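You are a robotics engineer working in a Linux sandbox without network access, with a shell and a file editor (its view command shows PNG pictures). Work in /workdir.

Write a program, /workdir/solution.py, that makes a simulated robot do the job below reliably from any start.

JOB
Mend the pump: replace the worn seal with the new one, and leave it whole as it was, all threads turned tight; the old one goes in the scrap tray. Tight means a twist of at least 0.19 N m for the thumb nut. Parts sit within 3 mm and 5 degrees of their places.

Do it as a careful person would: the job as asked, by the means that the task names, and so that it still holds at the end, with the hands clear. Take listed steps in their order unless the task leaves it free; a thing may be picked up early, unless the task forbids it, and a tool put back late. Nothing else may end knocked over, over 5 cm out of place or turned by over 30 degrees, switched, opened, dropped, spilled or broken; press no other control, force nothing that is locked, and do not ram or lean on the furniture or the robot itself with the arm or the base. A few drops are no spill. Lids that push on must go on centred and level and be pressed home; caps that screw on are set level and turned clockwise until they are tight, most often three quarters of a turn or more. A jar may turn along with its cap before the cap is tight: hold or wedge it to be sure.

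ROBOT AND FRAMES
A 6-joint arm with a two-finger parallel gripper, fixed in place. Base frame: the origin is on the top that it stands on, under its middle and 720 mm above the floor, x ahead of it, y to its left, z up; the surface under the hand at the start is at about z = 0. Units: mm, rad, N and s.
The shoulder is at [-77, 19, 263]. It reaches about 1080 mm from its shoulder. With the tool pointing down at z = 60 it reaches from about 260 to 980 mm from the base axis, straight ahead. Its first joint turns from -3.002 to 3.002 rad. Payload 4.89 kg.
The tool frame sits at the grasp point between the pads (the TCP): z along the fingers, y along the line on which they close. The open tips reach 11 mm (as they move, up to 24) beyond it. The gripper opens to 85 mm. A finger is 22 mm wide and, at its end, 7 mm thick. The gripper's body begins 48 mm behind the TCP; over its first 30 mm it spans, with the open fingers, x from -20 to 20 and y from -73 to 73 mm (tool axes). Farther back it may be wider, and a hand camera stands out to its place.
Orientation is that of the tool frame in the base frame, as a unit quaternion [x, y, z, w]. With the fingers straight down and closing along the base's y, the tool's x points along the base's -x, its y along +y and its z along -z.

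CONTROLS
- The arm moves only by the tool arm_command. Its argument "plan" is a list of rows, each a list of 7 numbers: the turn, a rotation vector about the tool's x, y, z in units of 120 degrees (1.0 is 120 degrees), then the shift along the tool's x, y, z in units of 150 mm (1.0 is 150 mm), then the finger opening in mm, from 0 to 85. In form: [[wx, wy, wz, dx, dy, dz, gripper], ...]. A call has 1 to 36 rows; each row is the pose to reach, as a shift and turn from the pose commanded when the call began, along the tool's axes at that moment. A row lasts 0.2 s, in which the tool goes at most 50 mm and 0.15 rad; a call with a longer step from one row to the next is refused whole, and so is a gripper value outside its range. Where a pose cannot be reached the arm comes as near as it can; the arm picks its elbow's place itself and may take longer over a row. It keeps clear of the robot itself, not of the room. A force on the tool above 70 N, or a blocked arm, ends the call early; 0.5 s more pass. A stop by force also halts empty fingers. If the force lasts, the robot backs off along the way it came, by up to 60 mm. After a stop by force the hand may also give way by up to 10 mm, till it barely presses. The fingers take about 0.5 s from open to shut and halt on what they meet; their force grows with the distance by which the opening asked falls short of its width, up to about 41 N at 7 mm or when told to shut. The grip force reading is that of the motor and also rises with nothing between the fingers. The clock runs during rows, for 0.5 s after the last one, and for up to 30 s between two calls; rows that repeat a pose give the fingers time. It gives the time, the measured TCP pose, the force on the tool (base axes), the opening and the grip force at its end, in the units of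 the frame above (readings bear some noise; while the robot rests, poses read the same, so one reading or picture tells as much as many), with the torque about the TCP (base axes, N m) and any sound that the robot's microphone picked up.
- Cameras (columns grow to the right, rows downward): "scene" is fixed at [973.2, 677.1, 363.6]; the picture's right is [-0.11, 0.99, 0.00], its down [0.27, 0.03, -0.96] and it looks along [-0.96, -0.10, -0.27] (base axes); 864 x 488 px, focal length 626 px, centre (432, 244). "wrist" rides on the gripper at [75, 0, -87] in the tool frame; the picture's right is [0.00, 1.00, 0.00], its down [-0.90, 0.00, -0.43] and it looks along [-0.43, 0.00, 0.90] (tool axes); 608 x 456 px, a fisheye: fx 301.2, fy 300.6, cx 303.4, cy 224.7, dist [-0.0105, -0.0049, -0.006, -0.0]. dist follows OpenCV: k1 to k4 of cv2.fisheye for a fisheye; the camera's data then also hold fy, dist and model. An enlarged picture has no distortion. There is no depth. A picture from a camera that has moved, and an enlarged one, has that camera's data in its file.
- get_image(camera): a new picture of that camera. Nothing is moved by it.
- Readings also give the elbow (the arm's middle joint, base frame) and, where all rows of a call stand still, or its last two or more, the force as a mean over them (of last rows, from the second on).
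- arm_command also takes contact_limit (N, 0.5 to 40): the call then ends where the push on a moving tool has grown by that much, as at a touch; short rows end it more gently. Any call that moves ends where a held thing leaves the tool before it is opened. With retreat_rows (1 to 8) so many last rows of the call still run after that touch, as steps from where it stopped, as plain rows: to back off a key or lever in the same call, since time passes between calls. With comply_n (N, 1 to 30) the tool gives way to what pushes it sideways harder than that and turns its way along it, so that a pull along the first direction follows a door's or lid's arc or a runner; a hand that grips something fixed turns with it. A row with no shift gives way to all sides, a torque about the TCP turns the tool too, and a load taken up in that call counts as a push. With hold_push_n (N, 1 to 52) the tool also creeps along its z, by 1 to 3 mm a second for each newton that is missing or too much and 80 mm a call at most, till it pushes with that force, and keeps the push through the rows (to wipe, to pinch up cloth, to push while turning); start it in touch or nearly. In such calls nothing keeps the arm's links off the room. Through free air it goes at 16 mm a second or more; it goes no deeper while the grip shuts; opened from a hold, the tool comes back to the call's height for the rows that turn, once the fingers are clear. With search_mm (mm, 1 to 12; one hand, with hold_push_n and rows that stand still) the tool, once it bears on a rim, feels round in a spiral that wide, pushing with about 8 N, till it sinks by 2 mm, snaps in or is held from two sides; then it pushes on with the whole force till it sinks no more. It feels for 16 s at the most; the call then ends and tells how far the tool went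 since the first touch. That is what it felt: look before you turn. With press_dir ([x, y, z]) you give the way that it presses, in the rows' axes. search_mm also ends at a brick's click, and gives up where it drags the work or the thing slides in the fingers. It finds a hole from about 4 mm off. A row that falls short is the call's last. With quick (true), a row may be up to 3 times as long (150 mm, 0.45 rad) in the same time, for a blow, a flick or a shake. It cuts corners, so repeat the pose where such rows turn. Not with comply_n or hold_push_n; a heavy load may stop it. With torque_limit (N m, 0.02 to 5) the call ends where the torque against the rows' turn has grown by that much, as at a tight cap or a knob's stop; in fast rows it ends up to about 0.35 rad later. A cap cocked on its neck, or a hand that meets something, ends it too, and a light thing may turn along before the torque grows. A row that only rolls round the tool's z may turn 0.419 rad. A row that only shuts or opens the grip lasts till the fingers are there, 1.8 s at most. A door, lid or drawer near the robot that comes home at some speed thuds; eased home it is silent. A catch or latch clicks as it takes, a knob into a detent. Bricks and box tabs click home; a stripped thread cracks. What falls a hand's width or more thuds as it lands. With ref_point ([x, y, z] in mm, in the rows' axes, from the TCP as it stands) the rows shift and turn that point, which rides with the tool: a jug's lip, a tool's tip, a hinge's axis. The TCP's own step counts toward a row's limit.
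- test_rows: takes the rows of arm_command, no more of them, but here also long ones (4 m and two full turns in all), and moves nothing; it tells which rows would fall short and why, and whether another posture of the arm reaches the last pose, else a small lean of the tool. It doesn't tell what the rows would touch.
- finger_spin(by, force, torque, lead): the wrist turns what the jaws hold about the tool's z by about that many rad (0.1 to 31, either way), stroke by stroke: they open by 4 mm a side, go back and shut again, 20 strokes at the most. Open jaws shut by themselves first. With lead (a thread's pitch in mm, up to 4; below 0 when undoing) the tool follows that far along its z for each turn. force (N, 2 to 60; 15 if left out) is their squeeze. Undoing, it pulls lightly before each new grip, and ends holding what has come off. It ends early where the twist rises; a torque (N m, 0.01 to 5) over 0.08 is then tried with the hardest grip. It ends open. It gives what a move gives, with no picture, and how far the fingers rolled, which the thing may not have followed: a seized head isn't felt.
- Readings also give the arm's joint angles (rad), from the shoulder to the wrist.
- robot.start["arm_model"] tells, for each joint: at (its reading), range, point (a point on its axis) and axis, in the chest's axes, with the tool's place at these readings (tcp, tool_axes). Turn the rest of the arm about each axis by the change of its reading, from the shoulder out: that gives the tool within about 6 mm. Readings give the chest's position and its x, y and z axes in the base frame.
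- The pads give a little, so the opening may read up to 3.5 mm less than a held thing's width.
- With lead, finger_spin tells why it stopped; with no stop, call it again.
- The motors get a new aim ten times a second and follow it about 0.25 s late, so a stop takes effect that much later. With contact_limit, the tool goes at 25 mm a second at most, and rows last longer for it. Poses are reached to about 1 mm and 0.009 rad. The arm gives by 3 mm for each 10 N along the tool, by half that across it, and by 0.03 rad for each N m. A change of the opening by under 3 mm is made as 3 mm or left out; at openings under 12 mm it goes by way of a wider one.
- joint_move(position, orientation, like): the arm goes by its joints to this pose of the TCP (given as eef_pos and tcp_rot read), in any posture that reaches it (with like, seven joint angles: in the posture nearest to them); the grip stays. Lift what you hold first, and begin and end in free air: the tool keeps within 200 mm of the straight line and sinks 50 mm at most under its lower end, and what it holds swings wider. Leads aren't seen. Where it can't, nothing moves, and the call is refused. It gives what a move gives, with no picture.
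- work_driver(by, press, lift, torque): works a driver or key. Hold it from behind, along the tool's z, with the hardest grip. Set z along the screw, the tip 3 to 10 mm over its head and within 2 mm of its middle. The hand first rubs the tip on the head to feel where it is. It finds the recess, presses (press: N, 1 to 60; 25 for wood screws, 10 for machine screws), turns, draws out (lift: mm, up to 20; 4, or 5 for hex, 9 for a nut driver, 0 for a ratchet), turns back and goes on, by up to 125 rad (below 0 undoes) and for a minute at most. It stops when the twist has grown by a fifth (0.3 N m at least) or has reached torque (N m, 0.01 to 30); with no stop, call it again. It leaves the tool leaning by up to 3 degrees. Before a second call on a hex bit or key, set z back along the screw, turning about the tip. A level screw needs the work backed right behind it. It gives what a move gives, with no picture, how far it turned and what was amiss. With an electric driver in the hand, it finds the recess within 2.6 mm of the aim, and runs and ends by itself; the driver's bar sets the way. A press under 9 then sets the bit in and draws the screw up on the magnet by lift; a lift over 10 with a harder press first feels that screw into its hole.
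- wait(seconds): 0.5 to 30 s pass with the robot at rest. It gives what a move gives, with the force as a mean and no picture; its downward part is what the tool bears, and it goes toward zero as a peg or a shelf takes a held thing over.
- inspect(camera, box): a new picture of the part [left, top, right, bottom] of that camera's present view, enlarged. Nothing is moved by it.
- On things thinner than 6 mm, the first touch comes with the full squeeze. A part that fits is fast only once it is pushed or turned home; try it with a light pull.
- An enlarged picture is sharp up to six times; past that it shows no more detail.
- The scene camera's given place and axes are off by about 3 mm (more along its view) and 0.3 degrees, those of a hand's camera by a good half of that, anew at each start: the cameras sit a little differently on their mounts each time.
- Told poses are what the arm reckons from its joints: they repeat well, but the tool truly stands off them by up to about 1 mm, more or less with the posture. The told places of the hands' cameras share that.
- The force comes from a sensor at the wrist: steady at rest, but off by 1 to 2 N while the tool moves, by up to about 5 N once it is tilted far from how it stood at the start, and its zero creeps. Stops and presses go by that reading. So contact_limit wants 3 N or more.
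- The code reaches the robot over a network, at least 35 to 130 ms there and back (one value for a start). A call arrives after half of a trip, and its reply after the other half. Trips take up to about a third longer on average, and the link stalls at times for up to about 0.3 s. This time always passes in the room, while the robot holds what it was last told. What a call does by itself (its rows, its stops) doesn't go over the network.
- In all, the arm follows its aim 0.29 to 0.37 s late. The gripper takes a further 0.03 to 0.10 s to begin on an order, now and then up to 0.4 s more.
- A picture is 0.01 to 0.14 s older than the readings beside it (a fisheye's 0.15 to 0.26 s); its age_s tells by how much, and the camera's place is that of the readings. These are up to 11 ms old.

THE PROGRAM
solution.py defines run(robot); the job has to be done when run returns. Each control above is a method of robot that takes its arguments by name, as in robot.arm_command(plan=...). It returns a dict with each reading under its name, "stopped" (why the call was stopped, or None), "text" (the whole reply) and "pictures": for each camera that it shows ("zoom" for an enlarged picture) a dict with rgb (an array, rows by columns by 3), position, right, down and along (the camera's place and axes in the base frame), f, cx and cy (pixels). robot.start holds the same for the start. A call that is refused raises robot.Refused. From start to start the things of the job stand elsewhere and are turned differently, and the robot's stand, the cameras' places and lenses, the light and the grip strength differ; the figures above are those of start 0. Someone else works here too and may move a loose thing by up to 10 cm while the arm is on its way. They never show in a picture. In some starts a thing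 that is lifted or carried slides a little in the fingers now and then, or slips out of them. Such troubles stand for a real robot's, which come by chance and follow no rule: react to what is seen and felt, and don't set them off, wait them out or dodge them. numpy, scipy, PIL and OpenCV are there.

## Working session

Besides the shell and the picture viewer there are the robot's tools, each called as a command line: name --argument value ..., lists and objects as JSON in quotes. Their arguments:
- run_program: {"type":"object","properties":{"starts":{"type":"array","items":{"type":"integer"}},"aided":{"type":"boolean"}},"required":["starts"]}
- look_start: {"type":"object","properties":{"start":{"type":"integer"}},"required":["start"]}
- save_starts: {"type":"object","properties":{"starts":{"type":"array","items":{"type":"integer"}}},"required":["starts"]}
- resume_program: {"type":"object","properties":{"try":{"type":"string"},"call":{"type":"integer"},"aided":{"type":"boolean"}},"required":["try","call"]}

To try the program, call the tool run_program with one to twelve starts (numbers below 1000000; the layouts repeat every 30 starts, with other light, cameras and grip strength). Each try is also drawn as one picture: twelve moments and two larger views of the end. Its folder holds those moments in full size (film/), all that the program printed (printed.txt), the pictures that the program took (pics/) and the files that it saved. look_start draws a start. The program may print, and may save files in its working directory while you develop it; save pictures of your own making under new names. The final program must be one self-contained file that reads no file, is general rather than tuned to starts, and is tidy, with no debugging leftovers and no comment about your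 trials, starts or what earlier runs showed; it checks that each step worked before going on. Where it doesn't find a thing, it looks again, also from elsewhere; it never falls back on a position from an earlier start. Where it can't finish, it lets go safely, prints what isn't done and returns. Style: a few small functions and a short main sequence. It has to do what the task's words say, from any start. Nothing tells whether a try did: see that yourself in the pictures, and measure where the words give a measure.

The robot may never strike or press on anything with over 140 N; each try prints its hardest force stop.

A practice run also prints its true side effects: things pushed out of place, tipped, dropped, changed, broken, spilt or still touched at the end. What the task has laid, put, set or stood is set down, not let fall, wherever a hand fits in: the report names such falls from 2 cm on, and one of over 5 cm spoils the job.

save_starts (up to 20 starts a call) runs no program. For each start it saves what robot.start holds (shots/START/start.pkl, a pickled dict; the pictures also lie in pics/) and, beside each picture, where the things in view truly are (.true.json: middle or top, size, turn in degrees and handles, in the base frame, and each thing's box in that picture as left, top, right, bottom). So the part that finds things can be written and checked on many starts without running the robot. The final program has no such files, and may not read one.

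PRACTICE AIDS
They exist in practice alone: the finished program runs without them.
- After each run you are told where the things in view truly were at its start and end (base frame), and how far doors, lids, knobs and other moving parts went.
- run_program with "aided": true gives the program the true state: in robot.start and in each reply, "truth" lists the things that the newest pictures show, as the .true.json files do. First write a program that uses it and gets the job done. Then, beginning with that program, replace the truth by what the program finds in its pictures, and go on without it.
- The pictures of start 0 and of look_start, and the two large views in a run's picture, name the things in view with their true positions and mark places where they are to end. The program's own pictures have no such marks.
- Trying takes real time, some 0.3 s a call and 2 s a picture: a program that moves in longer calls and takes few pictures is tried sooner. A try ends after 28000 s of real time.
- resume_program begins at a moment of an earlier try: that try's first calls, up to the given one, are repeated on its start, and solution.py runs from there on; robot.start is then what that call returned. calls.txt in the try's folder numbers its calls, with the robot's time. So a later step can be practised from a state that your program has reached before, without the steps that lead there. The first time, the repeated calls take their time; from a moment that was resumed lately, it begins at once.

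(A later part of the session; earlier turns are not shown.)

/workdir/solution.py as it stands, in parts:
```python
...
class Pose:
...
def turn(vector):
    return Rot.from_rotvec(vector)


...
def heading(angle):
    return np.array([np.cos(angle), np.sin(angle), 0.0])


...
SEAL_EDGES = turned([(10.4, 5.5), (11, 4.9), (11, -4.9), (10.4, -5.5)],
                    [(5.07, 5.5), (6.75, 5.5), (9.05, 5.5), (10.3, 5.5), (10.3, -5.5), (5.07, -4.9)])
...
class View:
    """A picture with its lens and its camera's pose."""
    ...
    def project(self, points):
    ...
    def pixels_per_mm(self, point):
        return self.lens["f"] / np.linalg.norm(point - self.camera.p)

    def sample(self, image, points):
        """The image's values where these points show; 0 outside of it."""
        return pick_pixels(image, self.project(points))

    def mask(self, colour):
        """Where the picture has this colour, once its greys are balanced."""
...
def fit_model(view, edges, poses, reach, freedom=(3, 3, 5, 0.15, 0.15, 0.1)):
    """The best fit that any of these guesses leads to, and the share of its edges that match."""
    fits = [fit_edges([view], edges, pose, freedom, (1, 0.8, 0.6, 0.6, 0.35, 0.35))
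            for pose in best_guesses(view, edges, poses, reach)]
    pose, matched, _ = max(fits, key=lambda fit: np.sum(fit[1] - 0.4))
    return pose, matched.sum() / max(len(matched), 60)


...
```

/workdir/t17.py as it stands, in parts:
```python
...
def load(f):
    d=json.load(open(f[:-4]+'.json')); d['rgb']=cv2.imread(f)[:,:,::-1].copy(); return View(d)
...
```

run_program --starts '[190,191,192,193,194,195,196,197,198,199,200,201]' --aided false

```text
start 190: the program ran to its end; ended at 751 s after 430 calls; force stops 0; side effects: none; picture: runs/051_start190/film.png
truly, at the start (base frame, mm): new seal middle [160.0, 595.0, 6.0], turned -12.0 degrees; pump head middle [269.0, 651.0, 62.0], turned 45.0 degrees; thumb nut middle [249.0, 631.0, 82.0], turned 45.0 degrees; thumb nut middle [289.0, 670.0, 82.0], turned 45.0 degrees; scrap top [438.0, 792.0, 4.0], turned 42.0 degrees; leaflet middle [80.0, 752.0, 133.0], turned 46.0 degrees; bleed screw middle [-73.0, 366.0, 23.0], turned 45.0 degrees; red cartridge middle [-137.0, 342.0, 46.0], turned 45.0 degrees; seal rest middle [156.0, 481.0, 7.0], turned 49.0 degrees; yellow cartridge middle [-105.0, 310.0, 46.0], turned 45.0 degrees; vacuum gauge middle [-16.0, 309.0, 27.0], turned 45.0 degrees; green cartridge middle [-72.0, 277.0, 46.0], turned 45.0 degrees
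truly, at the end (base frame, mm): pump head middle [268.0, 650.0, 62.0], turned 45.0 degrees; thumb nut middle [249.0, 631.0, 82.0], turned -20.0 degrees; thumb nut middle [289.0, 670.0, 82.0], turned 59.0 degrees; worn seal middle [440.0, 792.0, 10.0], turned 0.0 degrees; scrap top [438.0, 792.0, 4.0], turned 42.0 degrees; leaflet middle [80.0, 752.0, 133.0], turned 46.0 degrees; seal rest middle [156.0, 481.0, 7.0], turned 49.0 degrees; scrap tray middle [438.0, 792.0, 11.0], turned 42.0 degrees
The pump is mended.

start 191: the program ran to its end; ended at 1066 s after 585 calls; force stops 0; side effects: none; picture: runs/051_start191/film.png
truly, at the start (base frame, mm): new seal middle [456.0, 574.0, 6.0], turned 129.0 degrees; pump head middle [269.0, 651.0, 62.0], turned 45.0 degrees; thumb nut middle [249.0, 631.0, 82.0], turned 45.0 degrees; thumb nut middle [289.0, 670.0, 82.0], turned 45.0 degrees; scrap top [438.0, 792.0, 4.0], turned 42.0 degrees; seal rest middle [156.0, 481.0, 7.0], turned 49.0 degrees; vacuum gauge middle [-16.0, 309.0, 27.0], turned 45.0 degrees; blue cartridge middle [-40.0, 245.0, 46.0], turned 45.0 degrees; green cartridge middle [-72.0, 277.0, 46.0], turned 45.0 degrees; bleed screw middle [-73.0, 366.0, 23.0], turned 45.0 degrees
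truly, at the end (base frame, mm): pump head middle [269.0, 650.0, 62.0], turned 45.0 degrees; thumb nut middle [249.0, 631.0, 82.0], turned -34.0 degrees; thumb nut middle [289.0, 670.0, 82.0], turned -10.0 degrees; worn seal middle [440.0, 792.0, 10.0], turned 90.0 degrees; scrap top [438.0, 792.0, 4.0], turned 42.0 degrees; leaflet middle [98.0, 751.0, 133.0], turned 35.0 degrees; seal rest middle [156.0, 481.0, 7.0], turned 49.0 degrees; scrap tray middle [438.0, 792.0, 11.0], turned 42.0 degrees
Trying again: the thumb nut is not in the fingers.
Trying again: the thumb nut is not in the fingers.
Trying again: a place is out of reach.
Trying again: a place is out of reach.
The pump is mended.

start 192: the program ran to its end; ended at 797 s after 432 calls; force stops 0; side effects: none; picture: runs/051_start192/film.png
truly, at the start (base frame, mm): new seal middle [290.0, 700.0, 6.0], turned 135.0 degrees; pump head middle [233.0, 615.0, 62.0], turned 45.0 degrees; thumb nut middle [214.0, 595.0, 82.0], turned 45.0 degrees; thumb nut middle [253.0, 635.0, 82.0], turned 45.0 degrees; scrap top [403.0, 757.0, 4.0], turned 42.0 degrees
truly, at the end (base frame, mm): pump head middle [233.0, 615.0, 62.0], turned 45.0 degrees; thumb nut middle [214.0, 595.0, 82.0], turned -28.0 degrees; thumb nut middle [253.0, 635.0, 82.0], turned 60.0 degrees; worn seal middle [404.0, 757.0, 10.0], turned 90.0 degrees; scrap top [403.0, 757.0, 4.0], turned 42.0 degrees; leaflet middle [101.0, 764.0, 133.0], turned 52.0 degrees; seal rest middle [120.0, 445.0, 7.0], turned 49.0 degrees; scrap tray middle [403.0, 757.0, 11.0], turned 42.0 degrees
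The pump is mended.

start 193: the program ran to its end; ended at 832 s after 470 calls; force stops 0; side effects: none; picture: runs/051_start193/film.png
truly, at the start (base frame, mm): new seal middle [413.0, 619.0, 6.0], turned 165.0 degrees; pump head middle [233.0, 686.0, 62.0], turned 45.0 degrees; thumb nut middle [214.0, 666.0, 82.0], turned 45.0 degrees; thumb nut middle [253.0, 706.0, 82.0], turned 45.0 degrees; scrap top [326.0, 768.0, 4.0], turned 138.0 degrees
truly, at the end (base frame, mm): pump head middle [234.0, 686.0, 62.0], turned 45.0 degrees; thumb nut middle [214.0, 666.0, 82.0], turned -12.0 degrees; thumb nut middle [253.0, 706.0, 82.0], turned 45.0 degrees; worn seal middle [334.0, 761.0, 10.0], turned 90.0 degrees; scrap top [326.0, 768.0, 4.0], turned 138.0 degrees; leaflet middle [41.0, 794.0, 133.0], turned 53.0 degrees; scrap tray middle [326.0, 768.0, 11.0], turned 138.0 degrees; seal rest middle [120.0, 516.0, 7.0], turned 49.0 degrees
Trying again: the pump head is not in the fingers.
Trying again: the pump head is not in the fingers.
The pump is mended.

start 194: the program ran to its end; ended at 820 s after 448 calls; force stops 0; side effects: none; picture: runs/051_start194/film.png
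truly, at the start (base frame, mm): new seal middle [280.0, 528.0, 6.0], turned 14.0 degrees; pump head middle [233.0, 686.0, 62.0], turned 45.0 degrees; thumb nut middle [214.0, 666.0, 82.0], turned 45.0 degrees; thumb nut middle [253.0, 706.0, 82.0], turned 45.0 degrees; scrap top [403.0, 827.0, 4.0], turned 42.0 degrees; seal rest middle [120.0, 516.0, 7.0], turned 49.0 degrees; scrap tray middle [403.0, 827.0, 11.0], turned 42.0 degrees; leaflet middle [75.0, 783.0, 133.0], turned 44.0 degrees
truly, at the end (base frame, mm): pump head middle [233.0, 686.0, 62.0], turned 45.0 degrees; thumb nut middle [214.0, 666.0, 82.0], turned -14.0 degrees; thumb nut middle [253.0, 706.0, 82.0], turned 33.0 degrees; worn seal middle [404.0, 829.0, 10.0], turned 90.0 degrees; scrap top [403.0, 827.0, 4.0], turned 42.0 degrees; leaflet middle [75.0, 783.0, 133.0], turned 44.0 degrees; seal rest middle [120.0, 516.0, 7.0], turned 49.0 degrees; scrap tray middle [403.0, 827.0, 11.0], turned 42.0 degrees
Trying again: the thumb nut is not in the fingers.
The pump is mended.

start 195: the program ran to its end; ended at 768 s after 441 calls; force stops 0; side effects: none; picture: runs/051_start195/film.png
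truly, at the start (base frame, mm): new seal middle [238.0, 464.0, 6.0], turned 90.0 degrees; pump head middle [233.0, 686.0, 62.0], turned 45.0 degrees; thumb nut middle [214.0, 666.0, 82.0], turned 45.0 degrees; thumb nut middle [253.0, 706.0, 82.0], turned 45.0 degrees; scrap top [403.0, 827.0, 4.0], turned 42.0 degrees; seal rest middle [120.0, 516.0, 7.0], turned 49.0 degrees
truly, at the end (base frame, mm): pump head middle [234.0, 686.0, 62.0], turned 45.0 degrees; thumb nut middle [214.0, 666.0, 82.0], turned -6.0 degrees; thumb nut middle [253.0, 706.0, 82.0], turned 73.0 degrees; worn seal middle [403.0, 827.0, 10.0], turned 90.0 degrees; scrap top [403.0, 827.0, 4.0], turned 42.0 degrees; leaflet middle [73.0, 899.0, 133.0], turned 45.0 degrees; seal rest middle [120.0, 516.0, 7.0], turned 49.0 degrees; scrap tray middle [403.0, 827.0, 11.0], turned 42.0 degrees
The pump is mended.

start 196: the program ran to its end; ended at 789 s after 447 calls; force stops 0; side effects: none; picture: runs/051_start196/film.png
truly, at the start (base frame, mm): new seal middle [203.0, 537.0, 6.0], turned -4.0 degrees; pump head middle [269.0, 651.0, 62.0], turned 45.0 degrees; thumb nut middle [249.0, 631.0, 82.0], turned 45.0 degrees; thumb nut middle [289.0, 670.0, 82.0], turned 45.0 degrees; scrap top [438.0, 792.0, 4.0], turned 42.0 degrees; leaflet middle [129.0, 816.0, 133.0], turned 45.0 degrees; bleed screw middle [-73.0, 366.0, 23.0], turned 45.0 degrees; seal rest middle [156.0, 481.0, 7.0], turned 49.0 degrees; red cartridge middle [-137.0, 342.0, 46.0], turned 45.0 degrees; yellow cartridge middle [-105.0, 310.0, 46.0], turned 45.0 degrees; vacuum gauge middle [-16.0, 309.0, 27.0], turned 45.0 degrees; green cartridge middle [-72.0, 277.0, 46.0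], turned 45.0 degrees; blue cartridge middle [-40.0, 245.0, 46.0], turned 45.0 degrees; fittings holder middle [-88.0, 293.0, 8.0], turned 45.0 degrees
truly, at the end (base frame, mm): pump head middle [268.0, 651.0, 62.0], turned 45.0 degrees; thumb nut middle [249.0, 631.0, 82.0], turned -12.0 degrees; thumb nut middle [289.0, 670.0, 82.0], turned 40.0 degrees; worn seal middle [440.0, 791.0, 10.0], turned 89.0 degrees; scrap top [438.0, 792.0, 4.0], turned 42.0 degrees; leaflet middle [129.0, 816.0, 133.0], turned 45.0 degrees; seal rest middle [156.0, 481.0, 7.0], turned 49.0 degrees; scrap tray middle [438.0, 792.0, 11.0], turned 42.0 degrees
Trying again: the pump head is not in the fingers.
The pump is mended.

start 197: the program ran to its end; ended at 792 s after 432 calls; force stops 0; side effects: none; picture: runs/051_start197/film.png
truly, at the start (base frame, mm): new seal middle [224.0, 545.0, 6.0], turned 44.0 degrees; pump head middle [233.0, 686.0, 62.0], turned 45.0 degrees; thumb nut middle [214.0, 666.0, 82.0], turned 45.0 degrees; thumb nut middle [253.0, 706.0, 82.0], turned 45.0 degrees; scrap top [403.0, 827.0, 4.0], turned 42.0 degrees; seal rest middle [120.0, 516.0, 7.0], turned 49.0 degrees; leaflet middle [30.0, 790.0, 133.0], turned 56.0 degrees; scrap tray middle [403.0, 827.0, 11.0], turned 42.0 degrees; vacuum gauge middle [-52.0, 344.0, 27.0], turned 45.0 degrees
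truly, at the end (base frame, mm): pump head middle [234.0, 686.0, 62.0], turned 45.0 degrees; thumb nut middle [214.0, 666.0, 82.0], turned -46.0 degrees; thumb nut middle [253.0, 706.0, 82.0], turned 57.0 degrees; worn seal middle [405.0, 827.0, 10.0], turned 0.0 degrees; scrap top [403.0, 827.0, 4.0], turned 42.0 degrees; leaflet middle [30.0, 790.0, 133.0], turned 56.0 degrees; seal rest middle [120.0, 516.0, 7.0], turned 49.0 degrees; scrap tray middle [403.0, 827.0, 11.0], turned 42.0 degrees
The pump is mended.

start 198: the program ran to its end; ended at 768 s after 442 calls; force stops 0; side effects: none; picture: runs/051_start198/film.png
truly, at the start (base frame, mm): new seal middle [382.0, 533.0, 6.0], turned 6.0 degrees; pump head middle [198.0, 580.0, 62.0], turned 45.0 degrees; thumb nut middle [178.0, 560.0, 82.0], turned 45.0 degrees; thumb nut middle [218.0, 600.0, 82.0], turned 45.0 degrees; scrap top [368.0, 721.0, 4.0], turned 42.0 degrees; leaflet middle [-64.0, 681.0, 133.0], turned 41.0 degrees; bleed screw middle [-144.0, 295.0, 23.0], turned 45.0 degrees; red cartridge middle [-208.0, 272.0, 46.0], turned 45.0 degrees; yellow cartridge middle [-175.0, 239.0, 46.0], turned 45.0 degrees; seal rest middle [85.0, 410.0, 7.0], turned 49.0 degrees; vacuum gauge middle [-87.0, 238.0, 27.0], turned 45.0 degrees; green cartridge middle [-143.0, 206.0, 46.0], turned 45.0 degrees; yellow stopcock middle [-245.0, 231.0, 23.0], turned 45.0 degrees; fittings holder middle [-159.0, 223.0, 8.0], turned 45.0 degrees; blue cartridge middle [-110.0, 174.0, 46.0], turned 45.0 degrees; blue stopcock middle [-212.0, 198.0, 23.0], turned 45.0 degrees
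truly, at the end (base frame, mm): pump head middle [198.0, 580.0, 62.0], turned 45.0 degrees; thumb nut middle [178.0, 560.0, 82.0], turned 8.0 degrees; thumb nut middle [218.0, 600.0, 82.0], turned 64.0 degrees; worn seal middle [369.0, 722.0, 10.0], turned 90.0 degrees; scrap top [368.0, 721.0, 4.0], turned 42.0 degrees; leaflet middle [-64.0, 681.0, 133.0], turned 41.0 degrees; seal rest middle [85.0, 410.0, 7.0], turned 49.0 degrees; scrap tray middle [368.0, 721.0, 11.0], turned 42.0 degrees
The pump is mended.

start 199: the program ran to its end; ended at 898 s after 521 calls; force stops 0; side effects: none; picture: runs/051_start199/film.png
truly, at the start (base frame, mm): new seal middle [363.0, -491.0, 6.0], turned -99.0 degrees; pump head middle [270.0, -600.0, 62.0], turned -90.0 degrees; thumb nut middle [270.0, -572.0, 82.0], turned -90.0 degrees; thumb nut middle [270.0, -628.0, 82.0], turned -90.0 degrees; scrap top [250.0, -820.0, 4.0], turned -93.0 degrees
truly, at the end (base frame, mm): pump head middle [270.0, -600.0, 62.0], turned -90.0 degrees; thumb nut middle [270.0, -572.0, 82.0], turned -149.0 degrees; thumb nut middle [270.0, -628.0, 82.0], turned -58.0 degrees; worn seal middle [248.0, -821.0, 10.0], turned -45.0 degrees; scrap top [250.0, -820.0, 4.0], turned -93.0 degrees; leaflet middle [520.0, -638.0, 133.0], turned -90.0 degrees; seal rest middle [230.0, -400.0, 7.0], turned -86.0 degrees; scrap tray middle [250.0, -820.0, 11.0], turned -93.0 degrees
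Trying again: the pump head is not in the fingers.
Trying again: the pump head sits askew in the fingers.
Trying again: the pump head sits askew in the fingers.
Trying again: the pump head sits askew in the fingers.
The pump is mended.

start 200: the program ran to its end; ended at 791 s after 429 calls; force stops 0; side effects: none; picture: runs/051_start200/film.png
truly, at the start (base frame, mm): new seal middle [358.0, 480.0, 6.0], turned -18.0 degrees; pump head middle [233.0, 615.0, 62.0], turned 45.0 degrees; thumb nut middle [214.0, 595.0, 82.0], turned 45.0 degrees; thumb nut middle [253.0, 635.0, 82.0], turned 45.0 degrees; scrap top [403.0, 757.0, 4.0], turned 42.0 degrees
truly, at the end (base frame, mm): pump head middle [233.0, 615.0, 62.0], turned 45.0 degrees; thumb nut middle [214.0, 595.0, 82.0], turned -14.0 degrees; thumb nut middle [253.0, 635.0, 82.0], turned 44.0 degrees; worn seal middle [404.0, 757.0, 10.0], turned 90.0 degrees; scrap top [403.0, 757.0, 4.0], turned 42.0 degrees; leaflet middle [59.0, 769.0, 133.0], turned 35.0 degrees; seal rest middle [120.0, 445.0, 7.0], turned 49.0 degrees; scrap tray middle [403.0, 757.0, 11.0], turned 42.0 degrees
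The pump is mended.

start 201: the program ran to its end; ended at 978 s after 543 calls; force stops 0; side effects: none; picture: runs/051_start201/film.png
truly, at the start (base frame, mm): new seal middle [248.0, 532.0, 11.0], turned 36.0 degrees; pump head middle [304.0, 757.0, 62.0], turned 45.0 degrees; thumb nut middle [284.0, 737.0, 82.0], turned 45.0 degrees; thumb nut middle [324.0, 776.0, 82.0], turned 45.0 degrees; scrap top [474.0, 898.0, 4.0], turned 42.0 degrees; red cartridge middle [-102.0, 448.0, 46.0], turned 45.0 degrees; yellow cartridge middle [-69.0, 416.0, 46.0], turned 45.0 degrees; yellow stopcock middle [-139.0, 407.0, 23.0], turned 45.0 degrees; bleed screw middle [-37.0, 472.0, 23.0], turned 45.0 degrees; blue stopcock middle [-106.0, 375.0, 23.0], turned 45.0 degrees; leaflet middle [-437.0, 423.0, 133.0], turned 45.0 degrees; green cartridge middle [-37.0, 383.0, 46.0], turned 45.0 degrees; red stopcock middle [-74.0, 342.0, 23.0], turned 45.0 degrees; fittings holder middle [-53.0, 400.0, 8.0], turned 45.0 degrees; vacuum gauge middle [19.0, 415.0, 27.0], turned 45.0 degrees; green stopcock middle [-41.0, 310.0, 23.0], turned 45.0 degrees
truly, at the end (base frame, mm): pump head middle [304.0, 757.0, 62.0], turned 45.0 degrees; thumb nut middle [284.0, 737.0, 82.0], turned -31.0 degrees; thumb nut middle [324.0, 776.0, 82.0], turned 40.0 degrees; worn seal middle [475.0, 903.0, 10.0], turned -97.0 degrees; scrap top [474.0, 898.0, 4.0], turned 42.0 degrees; leaflet middle [163.0, 937.0, 133.0], turned 36.0 degrees; seal rest middle [272.0, 568.0, 7.0], turned 76.0 degrees; scrap tray middle [474.0, 898.0, 11.0], turned 42.0 degrees
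Trying again: the new seal sits askew in the fingers.
Trying again: the new seal is not in the fingers.
Trying again: the new seal sits askew in the fingers.
Trying again: the new seal sits askew in the fingers.
Trying again: the new seal sits askew in the fingers.
The pump is mended.
```

```bash
cd /workdir && md5sum -c final.md5 && ls -d runs/051_* && ls runs/051_start201 runs/051_start201/film && for d in runs/051_*; do echo "$d: $(tr '\n' '|' < $d/printed.txt)"; done
```

```text
solution.py: OK
runs/051_start190
runs/051_start191
runs/051_start192
runs/051_start193
runs/051_start194
runs/051_start195
runs/051_start196
runs/051_start197
runs/051_start198
runs/051_start199
runs/051_start200
runs/051_start201
runs/051_start201:
calls.txt
film
film.png
pics
printed.txt
solution.py

runs/051_start201/film:
00_0s.png
01_30s.png
02_67s.png
03_104s.png
04_155s.png
05_221s.png
06_347s.png
07_485s.png
08_638s.png
09_749s.png
10_876s.png
11_978s.png
runs/051_start190: The pump is mended.|
runs/051_start191: Trying again: the thumb nut is not in the fingers.|Trying again: the thumb nut is not in the fingers.|Trying again: a place is out of reach.|Trying again: a place is out of reach.|The pump is mended.|
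runs/051_start192: The pump is mended.|
runs/051_start193: Trying again: the pump head is not in the fingers.|Trying again: the pump head is not in the fingers.|The pump is mended.|
runs/051_start194: Trying again: the thumb nut is not in the fingers.|The pump is mended.|
runs/051_start195: The pump is mended.|
runs/051_start196: Trying again: the pump head is not in the fingers.|The pump is mended.|
runs/051_start197: The pump is mended.|
runs/051_start198: The pump is mended.|
runs/051_start199: Trying again: the pump head is not in the fingers.|Trying again: the pump head sits askew in the fingers.|Trying again: the pump head sits askew in the fingers.|Trying again: the pump head sits askew in the fingers.|The pump is mended.|
runs/051_start200: The pump is mended.|
runs/051_start201: Trying again: the new seal sits askew in the fingers.|Trying again: the new seal is not in the fingers.|Trying again: the new seal sits askew in the fingers.|Trying again: the new seal sits askew in the fingers.|Trying again: the new seal sits askew in the fingers.|The pump is mended.|
```

View /workdir/runs/051_start201/film.png

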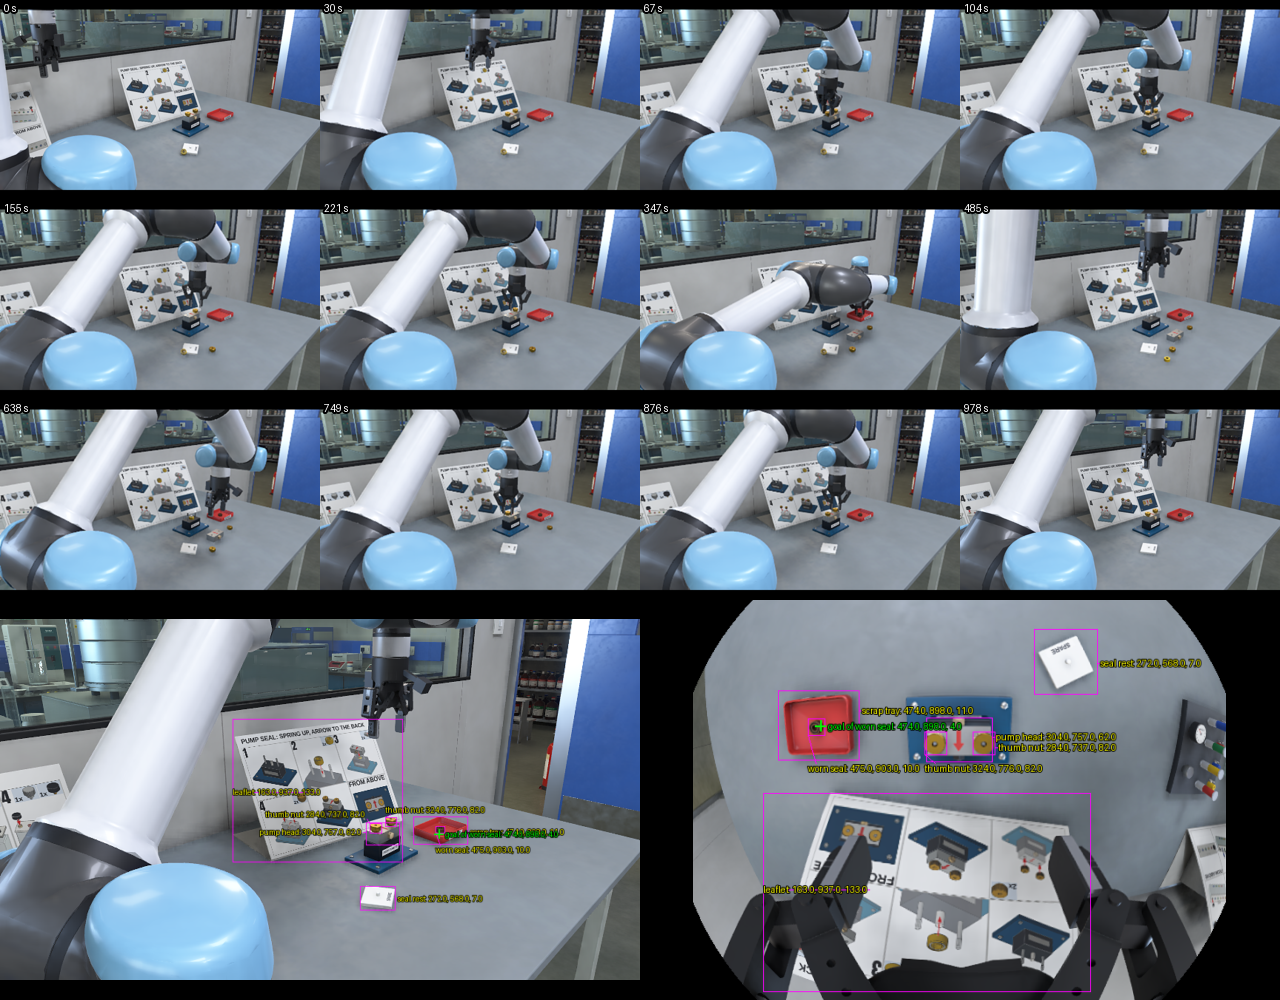

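View /workdir/runs/051_start191/film.png

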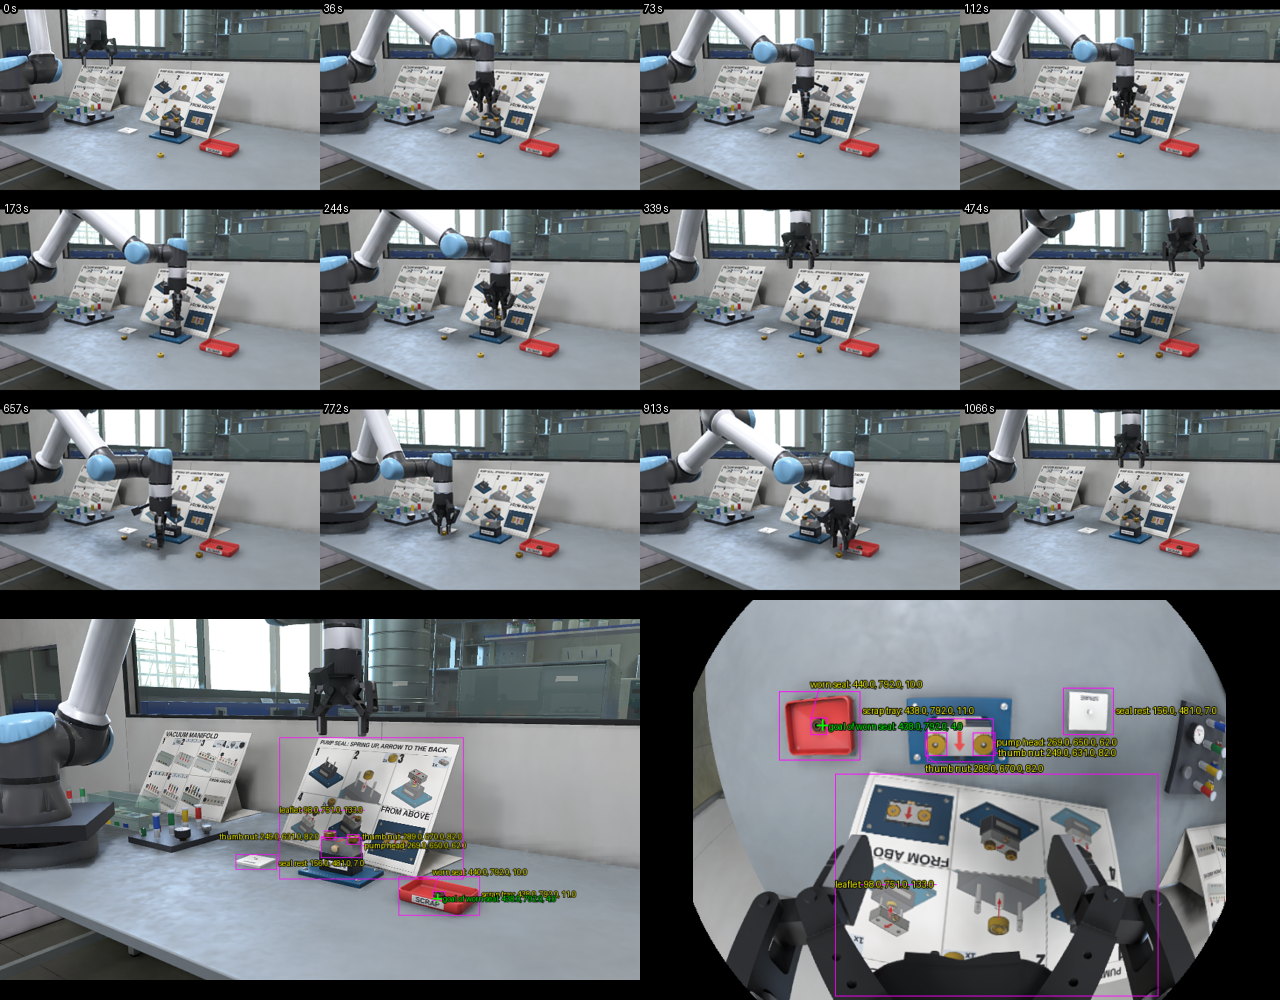

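```bash
cd /workdir && head -c 1500 runs/051_start190/calls.txt; echo; echo ...; tail -n 45 runs/051_start190/calls.txt | cut -c1-220; ls runs/051_start190/pics | head -20; ls runs/051_start190/pics | wc -l; cat mont.py; cat runs/051_start190/pics/$(ls runs/051_start190/pics | grep json | head -5 | tail -1)
```

```text
1 1.1 s arm_command
2 1.1 s get_image
3 4.0 s arm_command
4 4.0 s get_image
5 5.2 s wait
6 5.3 s inspect
7 9.6 s arm_command
8 10.7 s arm_command
9 11.8 s wait
10 11.8 s inspect
11 16.5 s arm_command
12 18.0 s arm_command
13 19.1 s arm_command
14 20.2 s wait
15 20.2 s inspect
16 22.3 s arm_command
17 22.3 s get_image
18 23.5 s wait
19 23.5 s inspect
20 26.6 s arm_command
21 27.7 s wait
22 27.8 s inspect
23 31.0 s arm_command
24 32.1 s arm_command
25 33.1 s arm_command
26 36.0 s arm_command
27 37.1 s arm_command
28 38.2 s arm_command
29 41.7 s arm_command
30 42.8 s arm_command
31 46.2 s arm_command
32 47.3 s arm_command
33 48.4 s arm_command
34 51.9 s arm_command
35 53.0 s arm_command
36 56.5 s arm_command
37 57.5 s arm_command
38 58.6 s arm_command
39 62.1 s arm_command
40 63.2 s arm_command
41 66.9 s arm_command
42 67.9 s arm_command
43 69.0 s arm_command
44 72.5 s arm_command
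45 73.6 s arm_command
46 77.2 s arm_command
47 78.2 s arm_command
48 79.3 s arm_command
49 82.8 s arm_command
50 83.9 s arm_command
51 87.6 s arm_command
52 88.6 s arm_command
53 89.7 s arm_command
54 93.4 s arm_command
55 94.5 s arm_command
56 98.0 s arm_command
57 99.0 s arm_command
58 100.1 s arm_command
59 103.7 s arm_command
60 106.2 s arm_command
61 107.5 s arm_command
62 108.5 s wait
63 108.6 s inspect
64 112.8 s arm_command
65 114.5 s arm_command
66 116.6 s arm_command
67 117.7 s arm_command
68 121.2 s arm_command
69 122.3 s arm_command
70 123.8 s arm_command
71 125.9 s arm_command
72 125.9 s g
...
386 676.9 s arm_command
387 677.9 s arm_command
388 682.2 s arm_command
389 683.3 s arm_command
390 686.8 s arm_command
391 687.9 s arm_command
392 689.1 s arm_command
393 693.0 s arm_command
394 694.1 s arm_command
395 697.6 s arm_command
396 698.7 s arm_command
397 699.7 s arm_command
398 707.8 s arm_command
399 708.9 s arm_command
400 711.0 s arm_command
401 712.1 s arm_command
402 713.2 s arm_command
403 714.0 s arm_command
404 714.9 s arm_command
405 715.8 s arm_command
406 716.7 s arm_command
407 717.6 s arm_command
408 718.5 s arm_command
409 719.3 s arm_command
410 720.2 s arm_command
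411 721.3 s arm_command
412 722.4 s arm_command
413 725.7 s arm_command
414 725.7 s get_image
415 726.9 s wait
416 726.9 s inspect
417 730.1 s arm_command
418 731.2 s wait
419 731.2 s inspect
420 737.1 s arm_command
421 738.6 s arm_command
422 739.7 s arm_command
423 740.8 s wait
424 740.8 s inspect
425 745.5 s arm_command
426 747.0 s arm_command
427 748.1 s arm_command
428 749.1 s wait
429 749.2 s inspect
430 751.2 s arm_command
000_scene.json
000_scene.png
000_wrist.json
000_wrist.png
002_scene.json
002_scene.png
004_wrist.json
004_wrist.png
006_zoom.json
006_zoom.png
011_zoom.json
011_zoom.png
017_zoom.json
017_zoom.png
020_wrist.json
020_wrist.png
022_zoom.json
022_zoom.png
026_zoom.json
026_zoom.png
156
import sys, cv2, numpy as np
out, cols, h = sys.argv[1], int(sys.argv[2]), int(sys.argv[3])
ims=[]
for f in sys.argv[4:]:
    a=cv2.imread(f); a=cv2.resize(a,(int(a.shape[1]*h/a.shape[0]),h),interpolation=cv2.INTER_AREA if h<a.shape[0] else cv2.INTER_CUBIC)
    cv2.putText(a,(f.split('/')[1][4:]+' '+f.split('/')[-1][:-4]),(4,14),0,0.45,(0,255,255),1); ims.append(a)
w=max(a.shape[1] for a in ims)
ims=[np.pad(a,((0,0),(0,w-a.shape[1]),(0,0))) for a in ims]
while len(ims)%cols: ims.append(ims[0]*0)
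cv2.imwrite(out,np.vstack([np.hstack(ims[k:k+cols]) for k in range(0,len(ims),cols)]))
{"position": [237.9, 575.5, 417.7], "right": [-0.9213, 0.3887, -0.0005], "down": [0.3513, 0.8331, 0.4272], "along": [0.1664, 0.3935, -0.9042], "f": 1495.5, "cx": 311.5, "cy": 621.2, "age_s": 0.184}
```

```bash
cd /workdir && cat > chk051.py <<'E'
import glob, json, cv2, numpy as np
from solution import *
pumps={190:(269,651),191:(269,651),192:(233,615),193:(233,686),194:(233,686),195:(233,686),196:(269,651),197:(233,686),198:(198,580),199:(270,-600),200:(233,615),201:(304,757)}
tiles=[]
for s,xy in pumps.items():
    seat=np.array([*xy,55.5]); last=None
    for f in sorted(glob.glob(f'runs/051_start{s}/pics/*_zoom.json')):
        d=json.load(open(f)); d['rgb']=cv2.imread(f[:-4]+'png')[...,::-1].copy(); v=View(d)
        if v.camera.p[2]<330: continue
        h,w=d['rgb'].shape[:2]; uv=v.project(seat)
        if np.hypot(*(uv-[w/2,h/2]))>0.15*w: continue
        ring=np.array([seat+5.5*Z+9.8*heading(a) for a in np.arange(0,6.28,0.2)])
        if v.sample(v.mask('yellow'),ring).mean()>0.4: last=(f,v,uv)
    f,v,uv=last
    pose,share=fit_model(v,SEAL_EDGES,[Pose(seat,turn(k*np.pi*X)) for k in (0,1)],5)
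    print(s,f[-13:],'offset',np.round(pose.p-seat,1),'tilt',round(np.degrees(pose.tilt),1),'share',round(share,2))
    r=int(22*v.pixels_per_mm(seat)); im=cv2.getRectSubPix(cv2.imread(f[:-4]+'png'),(2*r,2*r),tuple(map(float,uv)))
    im=cv2.resize(im,(300,300),interpolation=cv2.INTER_CUBIC); cv2.putText(im,str(s),(4,18),0,0.6,(0,0,255),2); tiles.append(im)
cv2.imwrite('v/seals051.png',np.vstack([np.hstack(tiles[k:k+4]) for k in (0,4,8)]))
E
python3 chk051.py
```

```text
190 272_zoom.json offset [-1.7 -0.6 -1.4] tilt 0.3 share 0.77
191 429_zoom.json offset [ 0.2 -1.2  2.4] tilt 0.2 share 0.71
192 274_zoom.json offset [-1.  -0.9  0.7] tilt 0.4 share 0.73
193 312_zoom.json offset [2.  1.2 2.7] tilt 0.5 share 0.7
194 275_zoom.json offset [ 0.3 -0.8  1. ] tilt 0.6 share 0.73
195 276_zoom.json offset [-0.4 -1.4 -0.3] tilt 0.4 share 0.81
196 271_zoom.json offset [-2.3  1.4 -1.3] tilt 0.2 share 0.75
197 276_zoom.json offset [-1.4 -0.5  1.1] tilt 0.2 share 0.72
198 272_zoom.json offset [ 3.3 -3.2  3.5] tilt 0.1 share 0.74
199 299_zoom.json offset [-1.9  0.3  2.2] tilt 0.1 share 0.73
200 275_zoom.json offset [-1.3 -0.7  0.9] tilt 0.5 share 0.66
201 395_zoom.json offset [ 1.8 -3.2  6.2] tilt 0.5 share 0.7
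```

View /workdir/v/seals051.png

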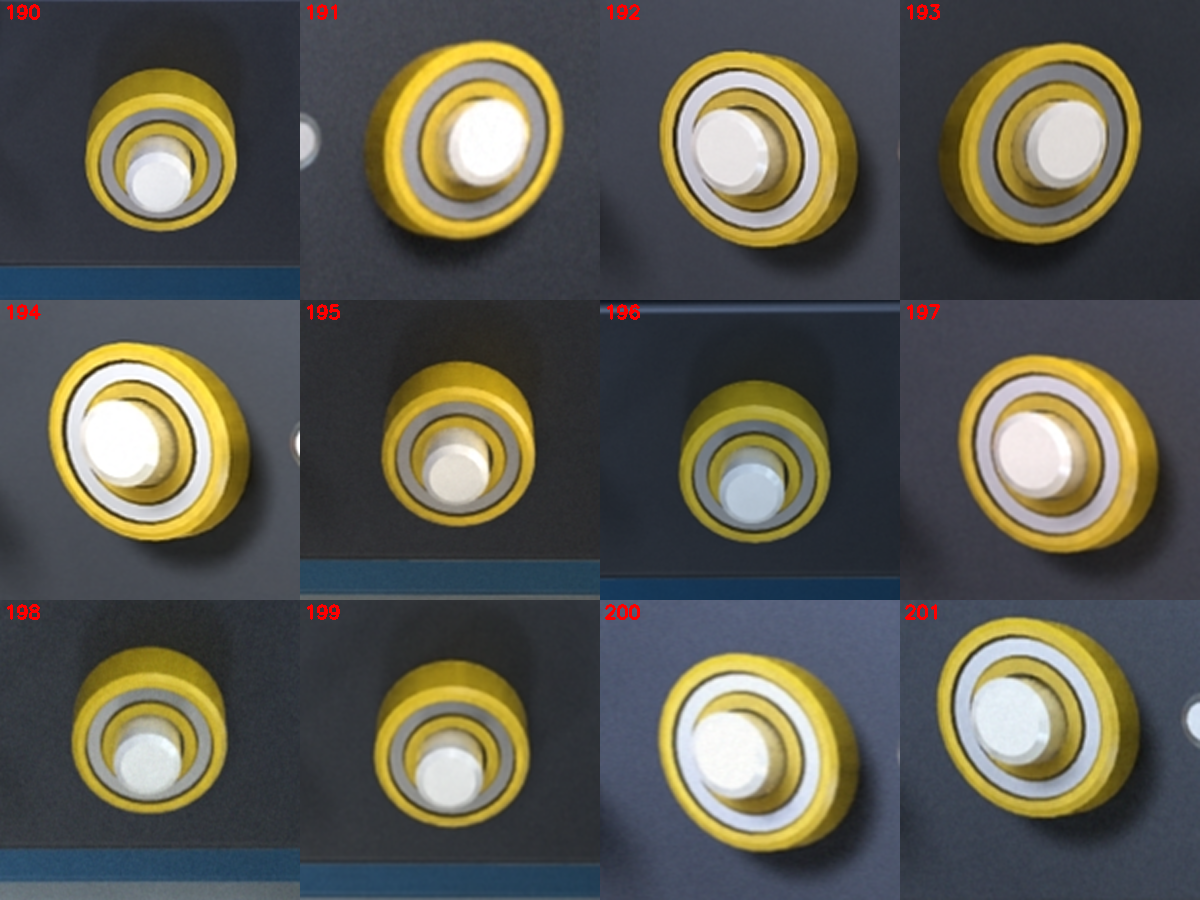

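```bash
cd /workdir && cat > chk051b.py <<'E'
import glob, json, cv2, numpy as np
tiles=[]
for s in range(190,202):
    f=sorted(glob.glob(f'runs/051_start{s}/pics/*_zoom.json'))[-1]
    im=cv2.resize(cv2.imread(f[:-4]+'png'),(300,300),interpolation=cv2.INTER_AREA); cv2.putText(im,str(s),(4,18),0,0.6,(0,0,255),2); tiles.append(im)
cv2.imwrite('v/ends051.png',np.vstack([np.hstack(tiles[k:k+4]) for k in (0,4,8)]))
rows=[]
for s in (191,193,194,196,199,201):
    row=[]
    for f in sorted(glob.glob(f'runs/051_start{s}/pics/*_zoom.json')):
        d=json.load(open(f))
        if d['position'][2]<300:
            im=cv2.resize(cv2.imread(f[:-4]+'png'),(96,96),interpolation=cv2.INTER_AREA); cv2.putText(im,f'{s}:{f[-13:-10]}',(2,10),0,0.35,(0,0,255),1); row.append(im)
    row=row[3:-2]
    while len(row)%15: row.append(row[0]*0)
    rows+=[np.hstack(row[k:k+15]) for k in range(0,len(row),15)]
cv2.imwrite('v/inhand051.png',np.vstack(rows))
E
python3 chk051b.py
```

```text
(no output)
```

View /workdir/v/ends051.png

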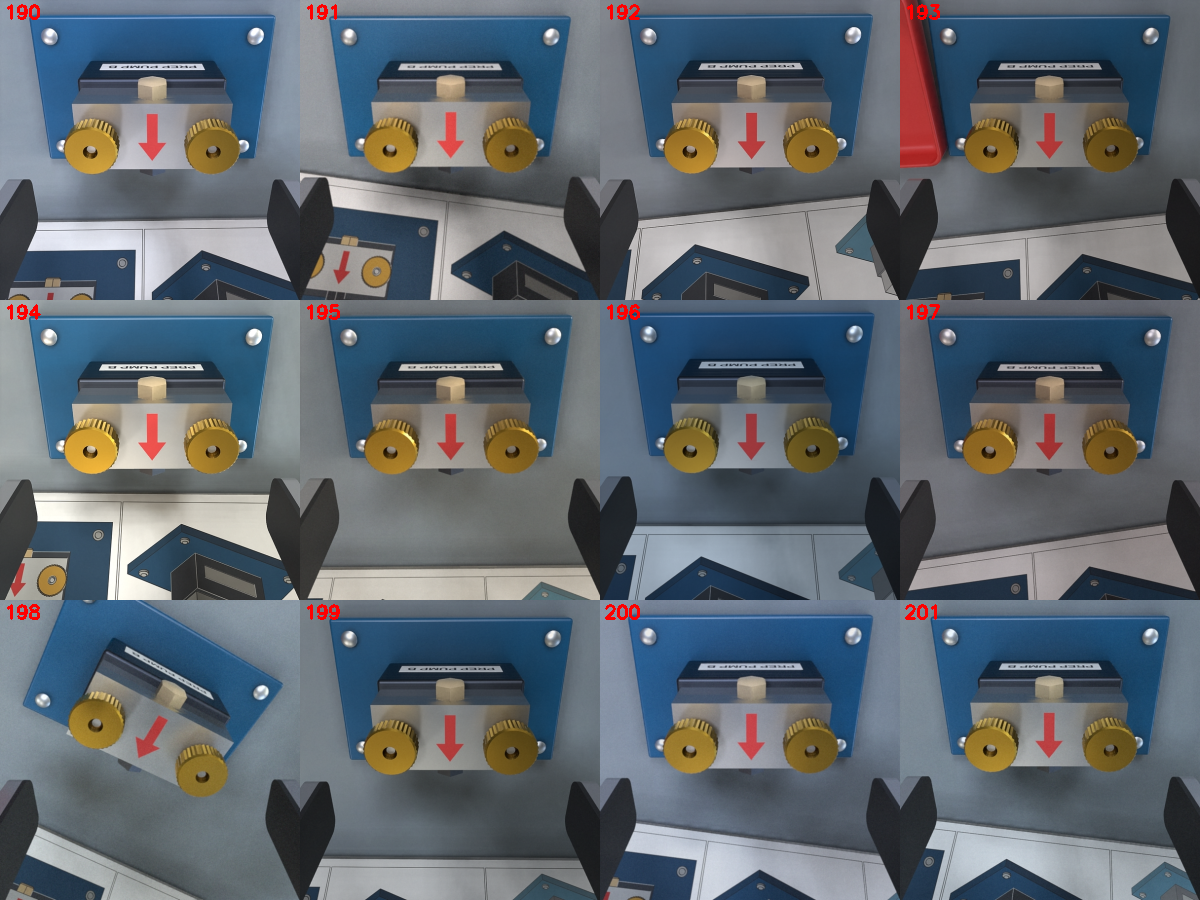

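View /workdir/v/inhand051.png

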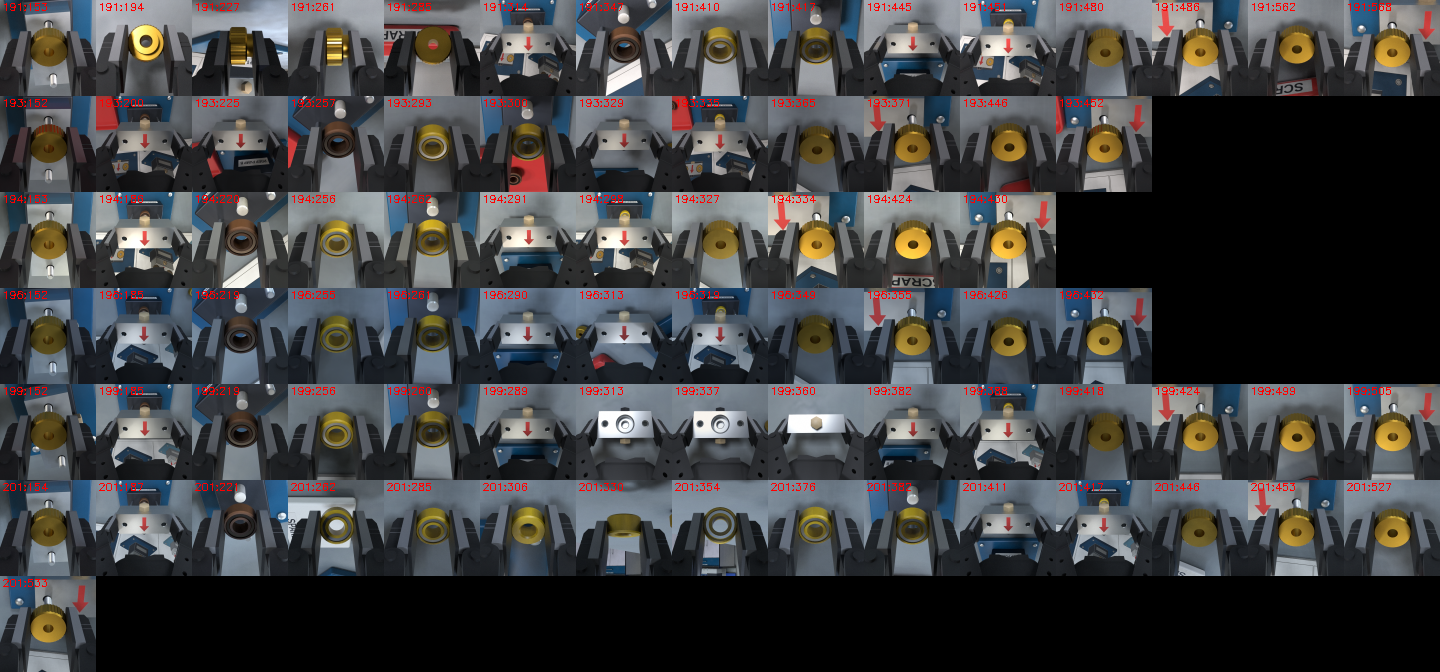

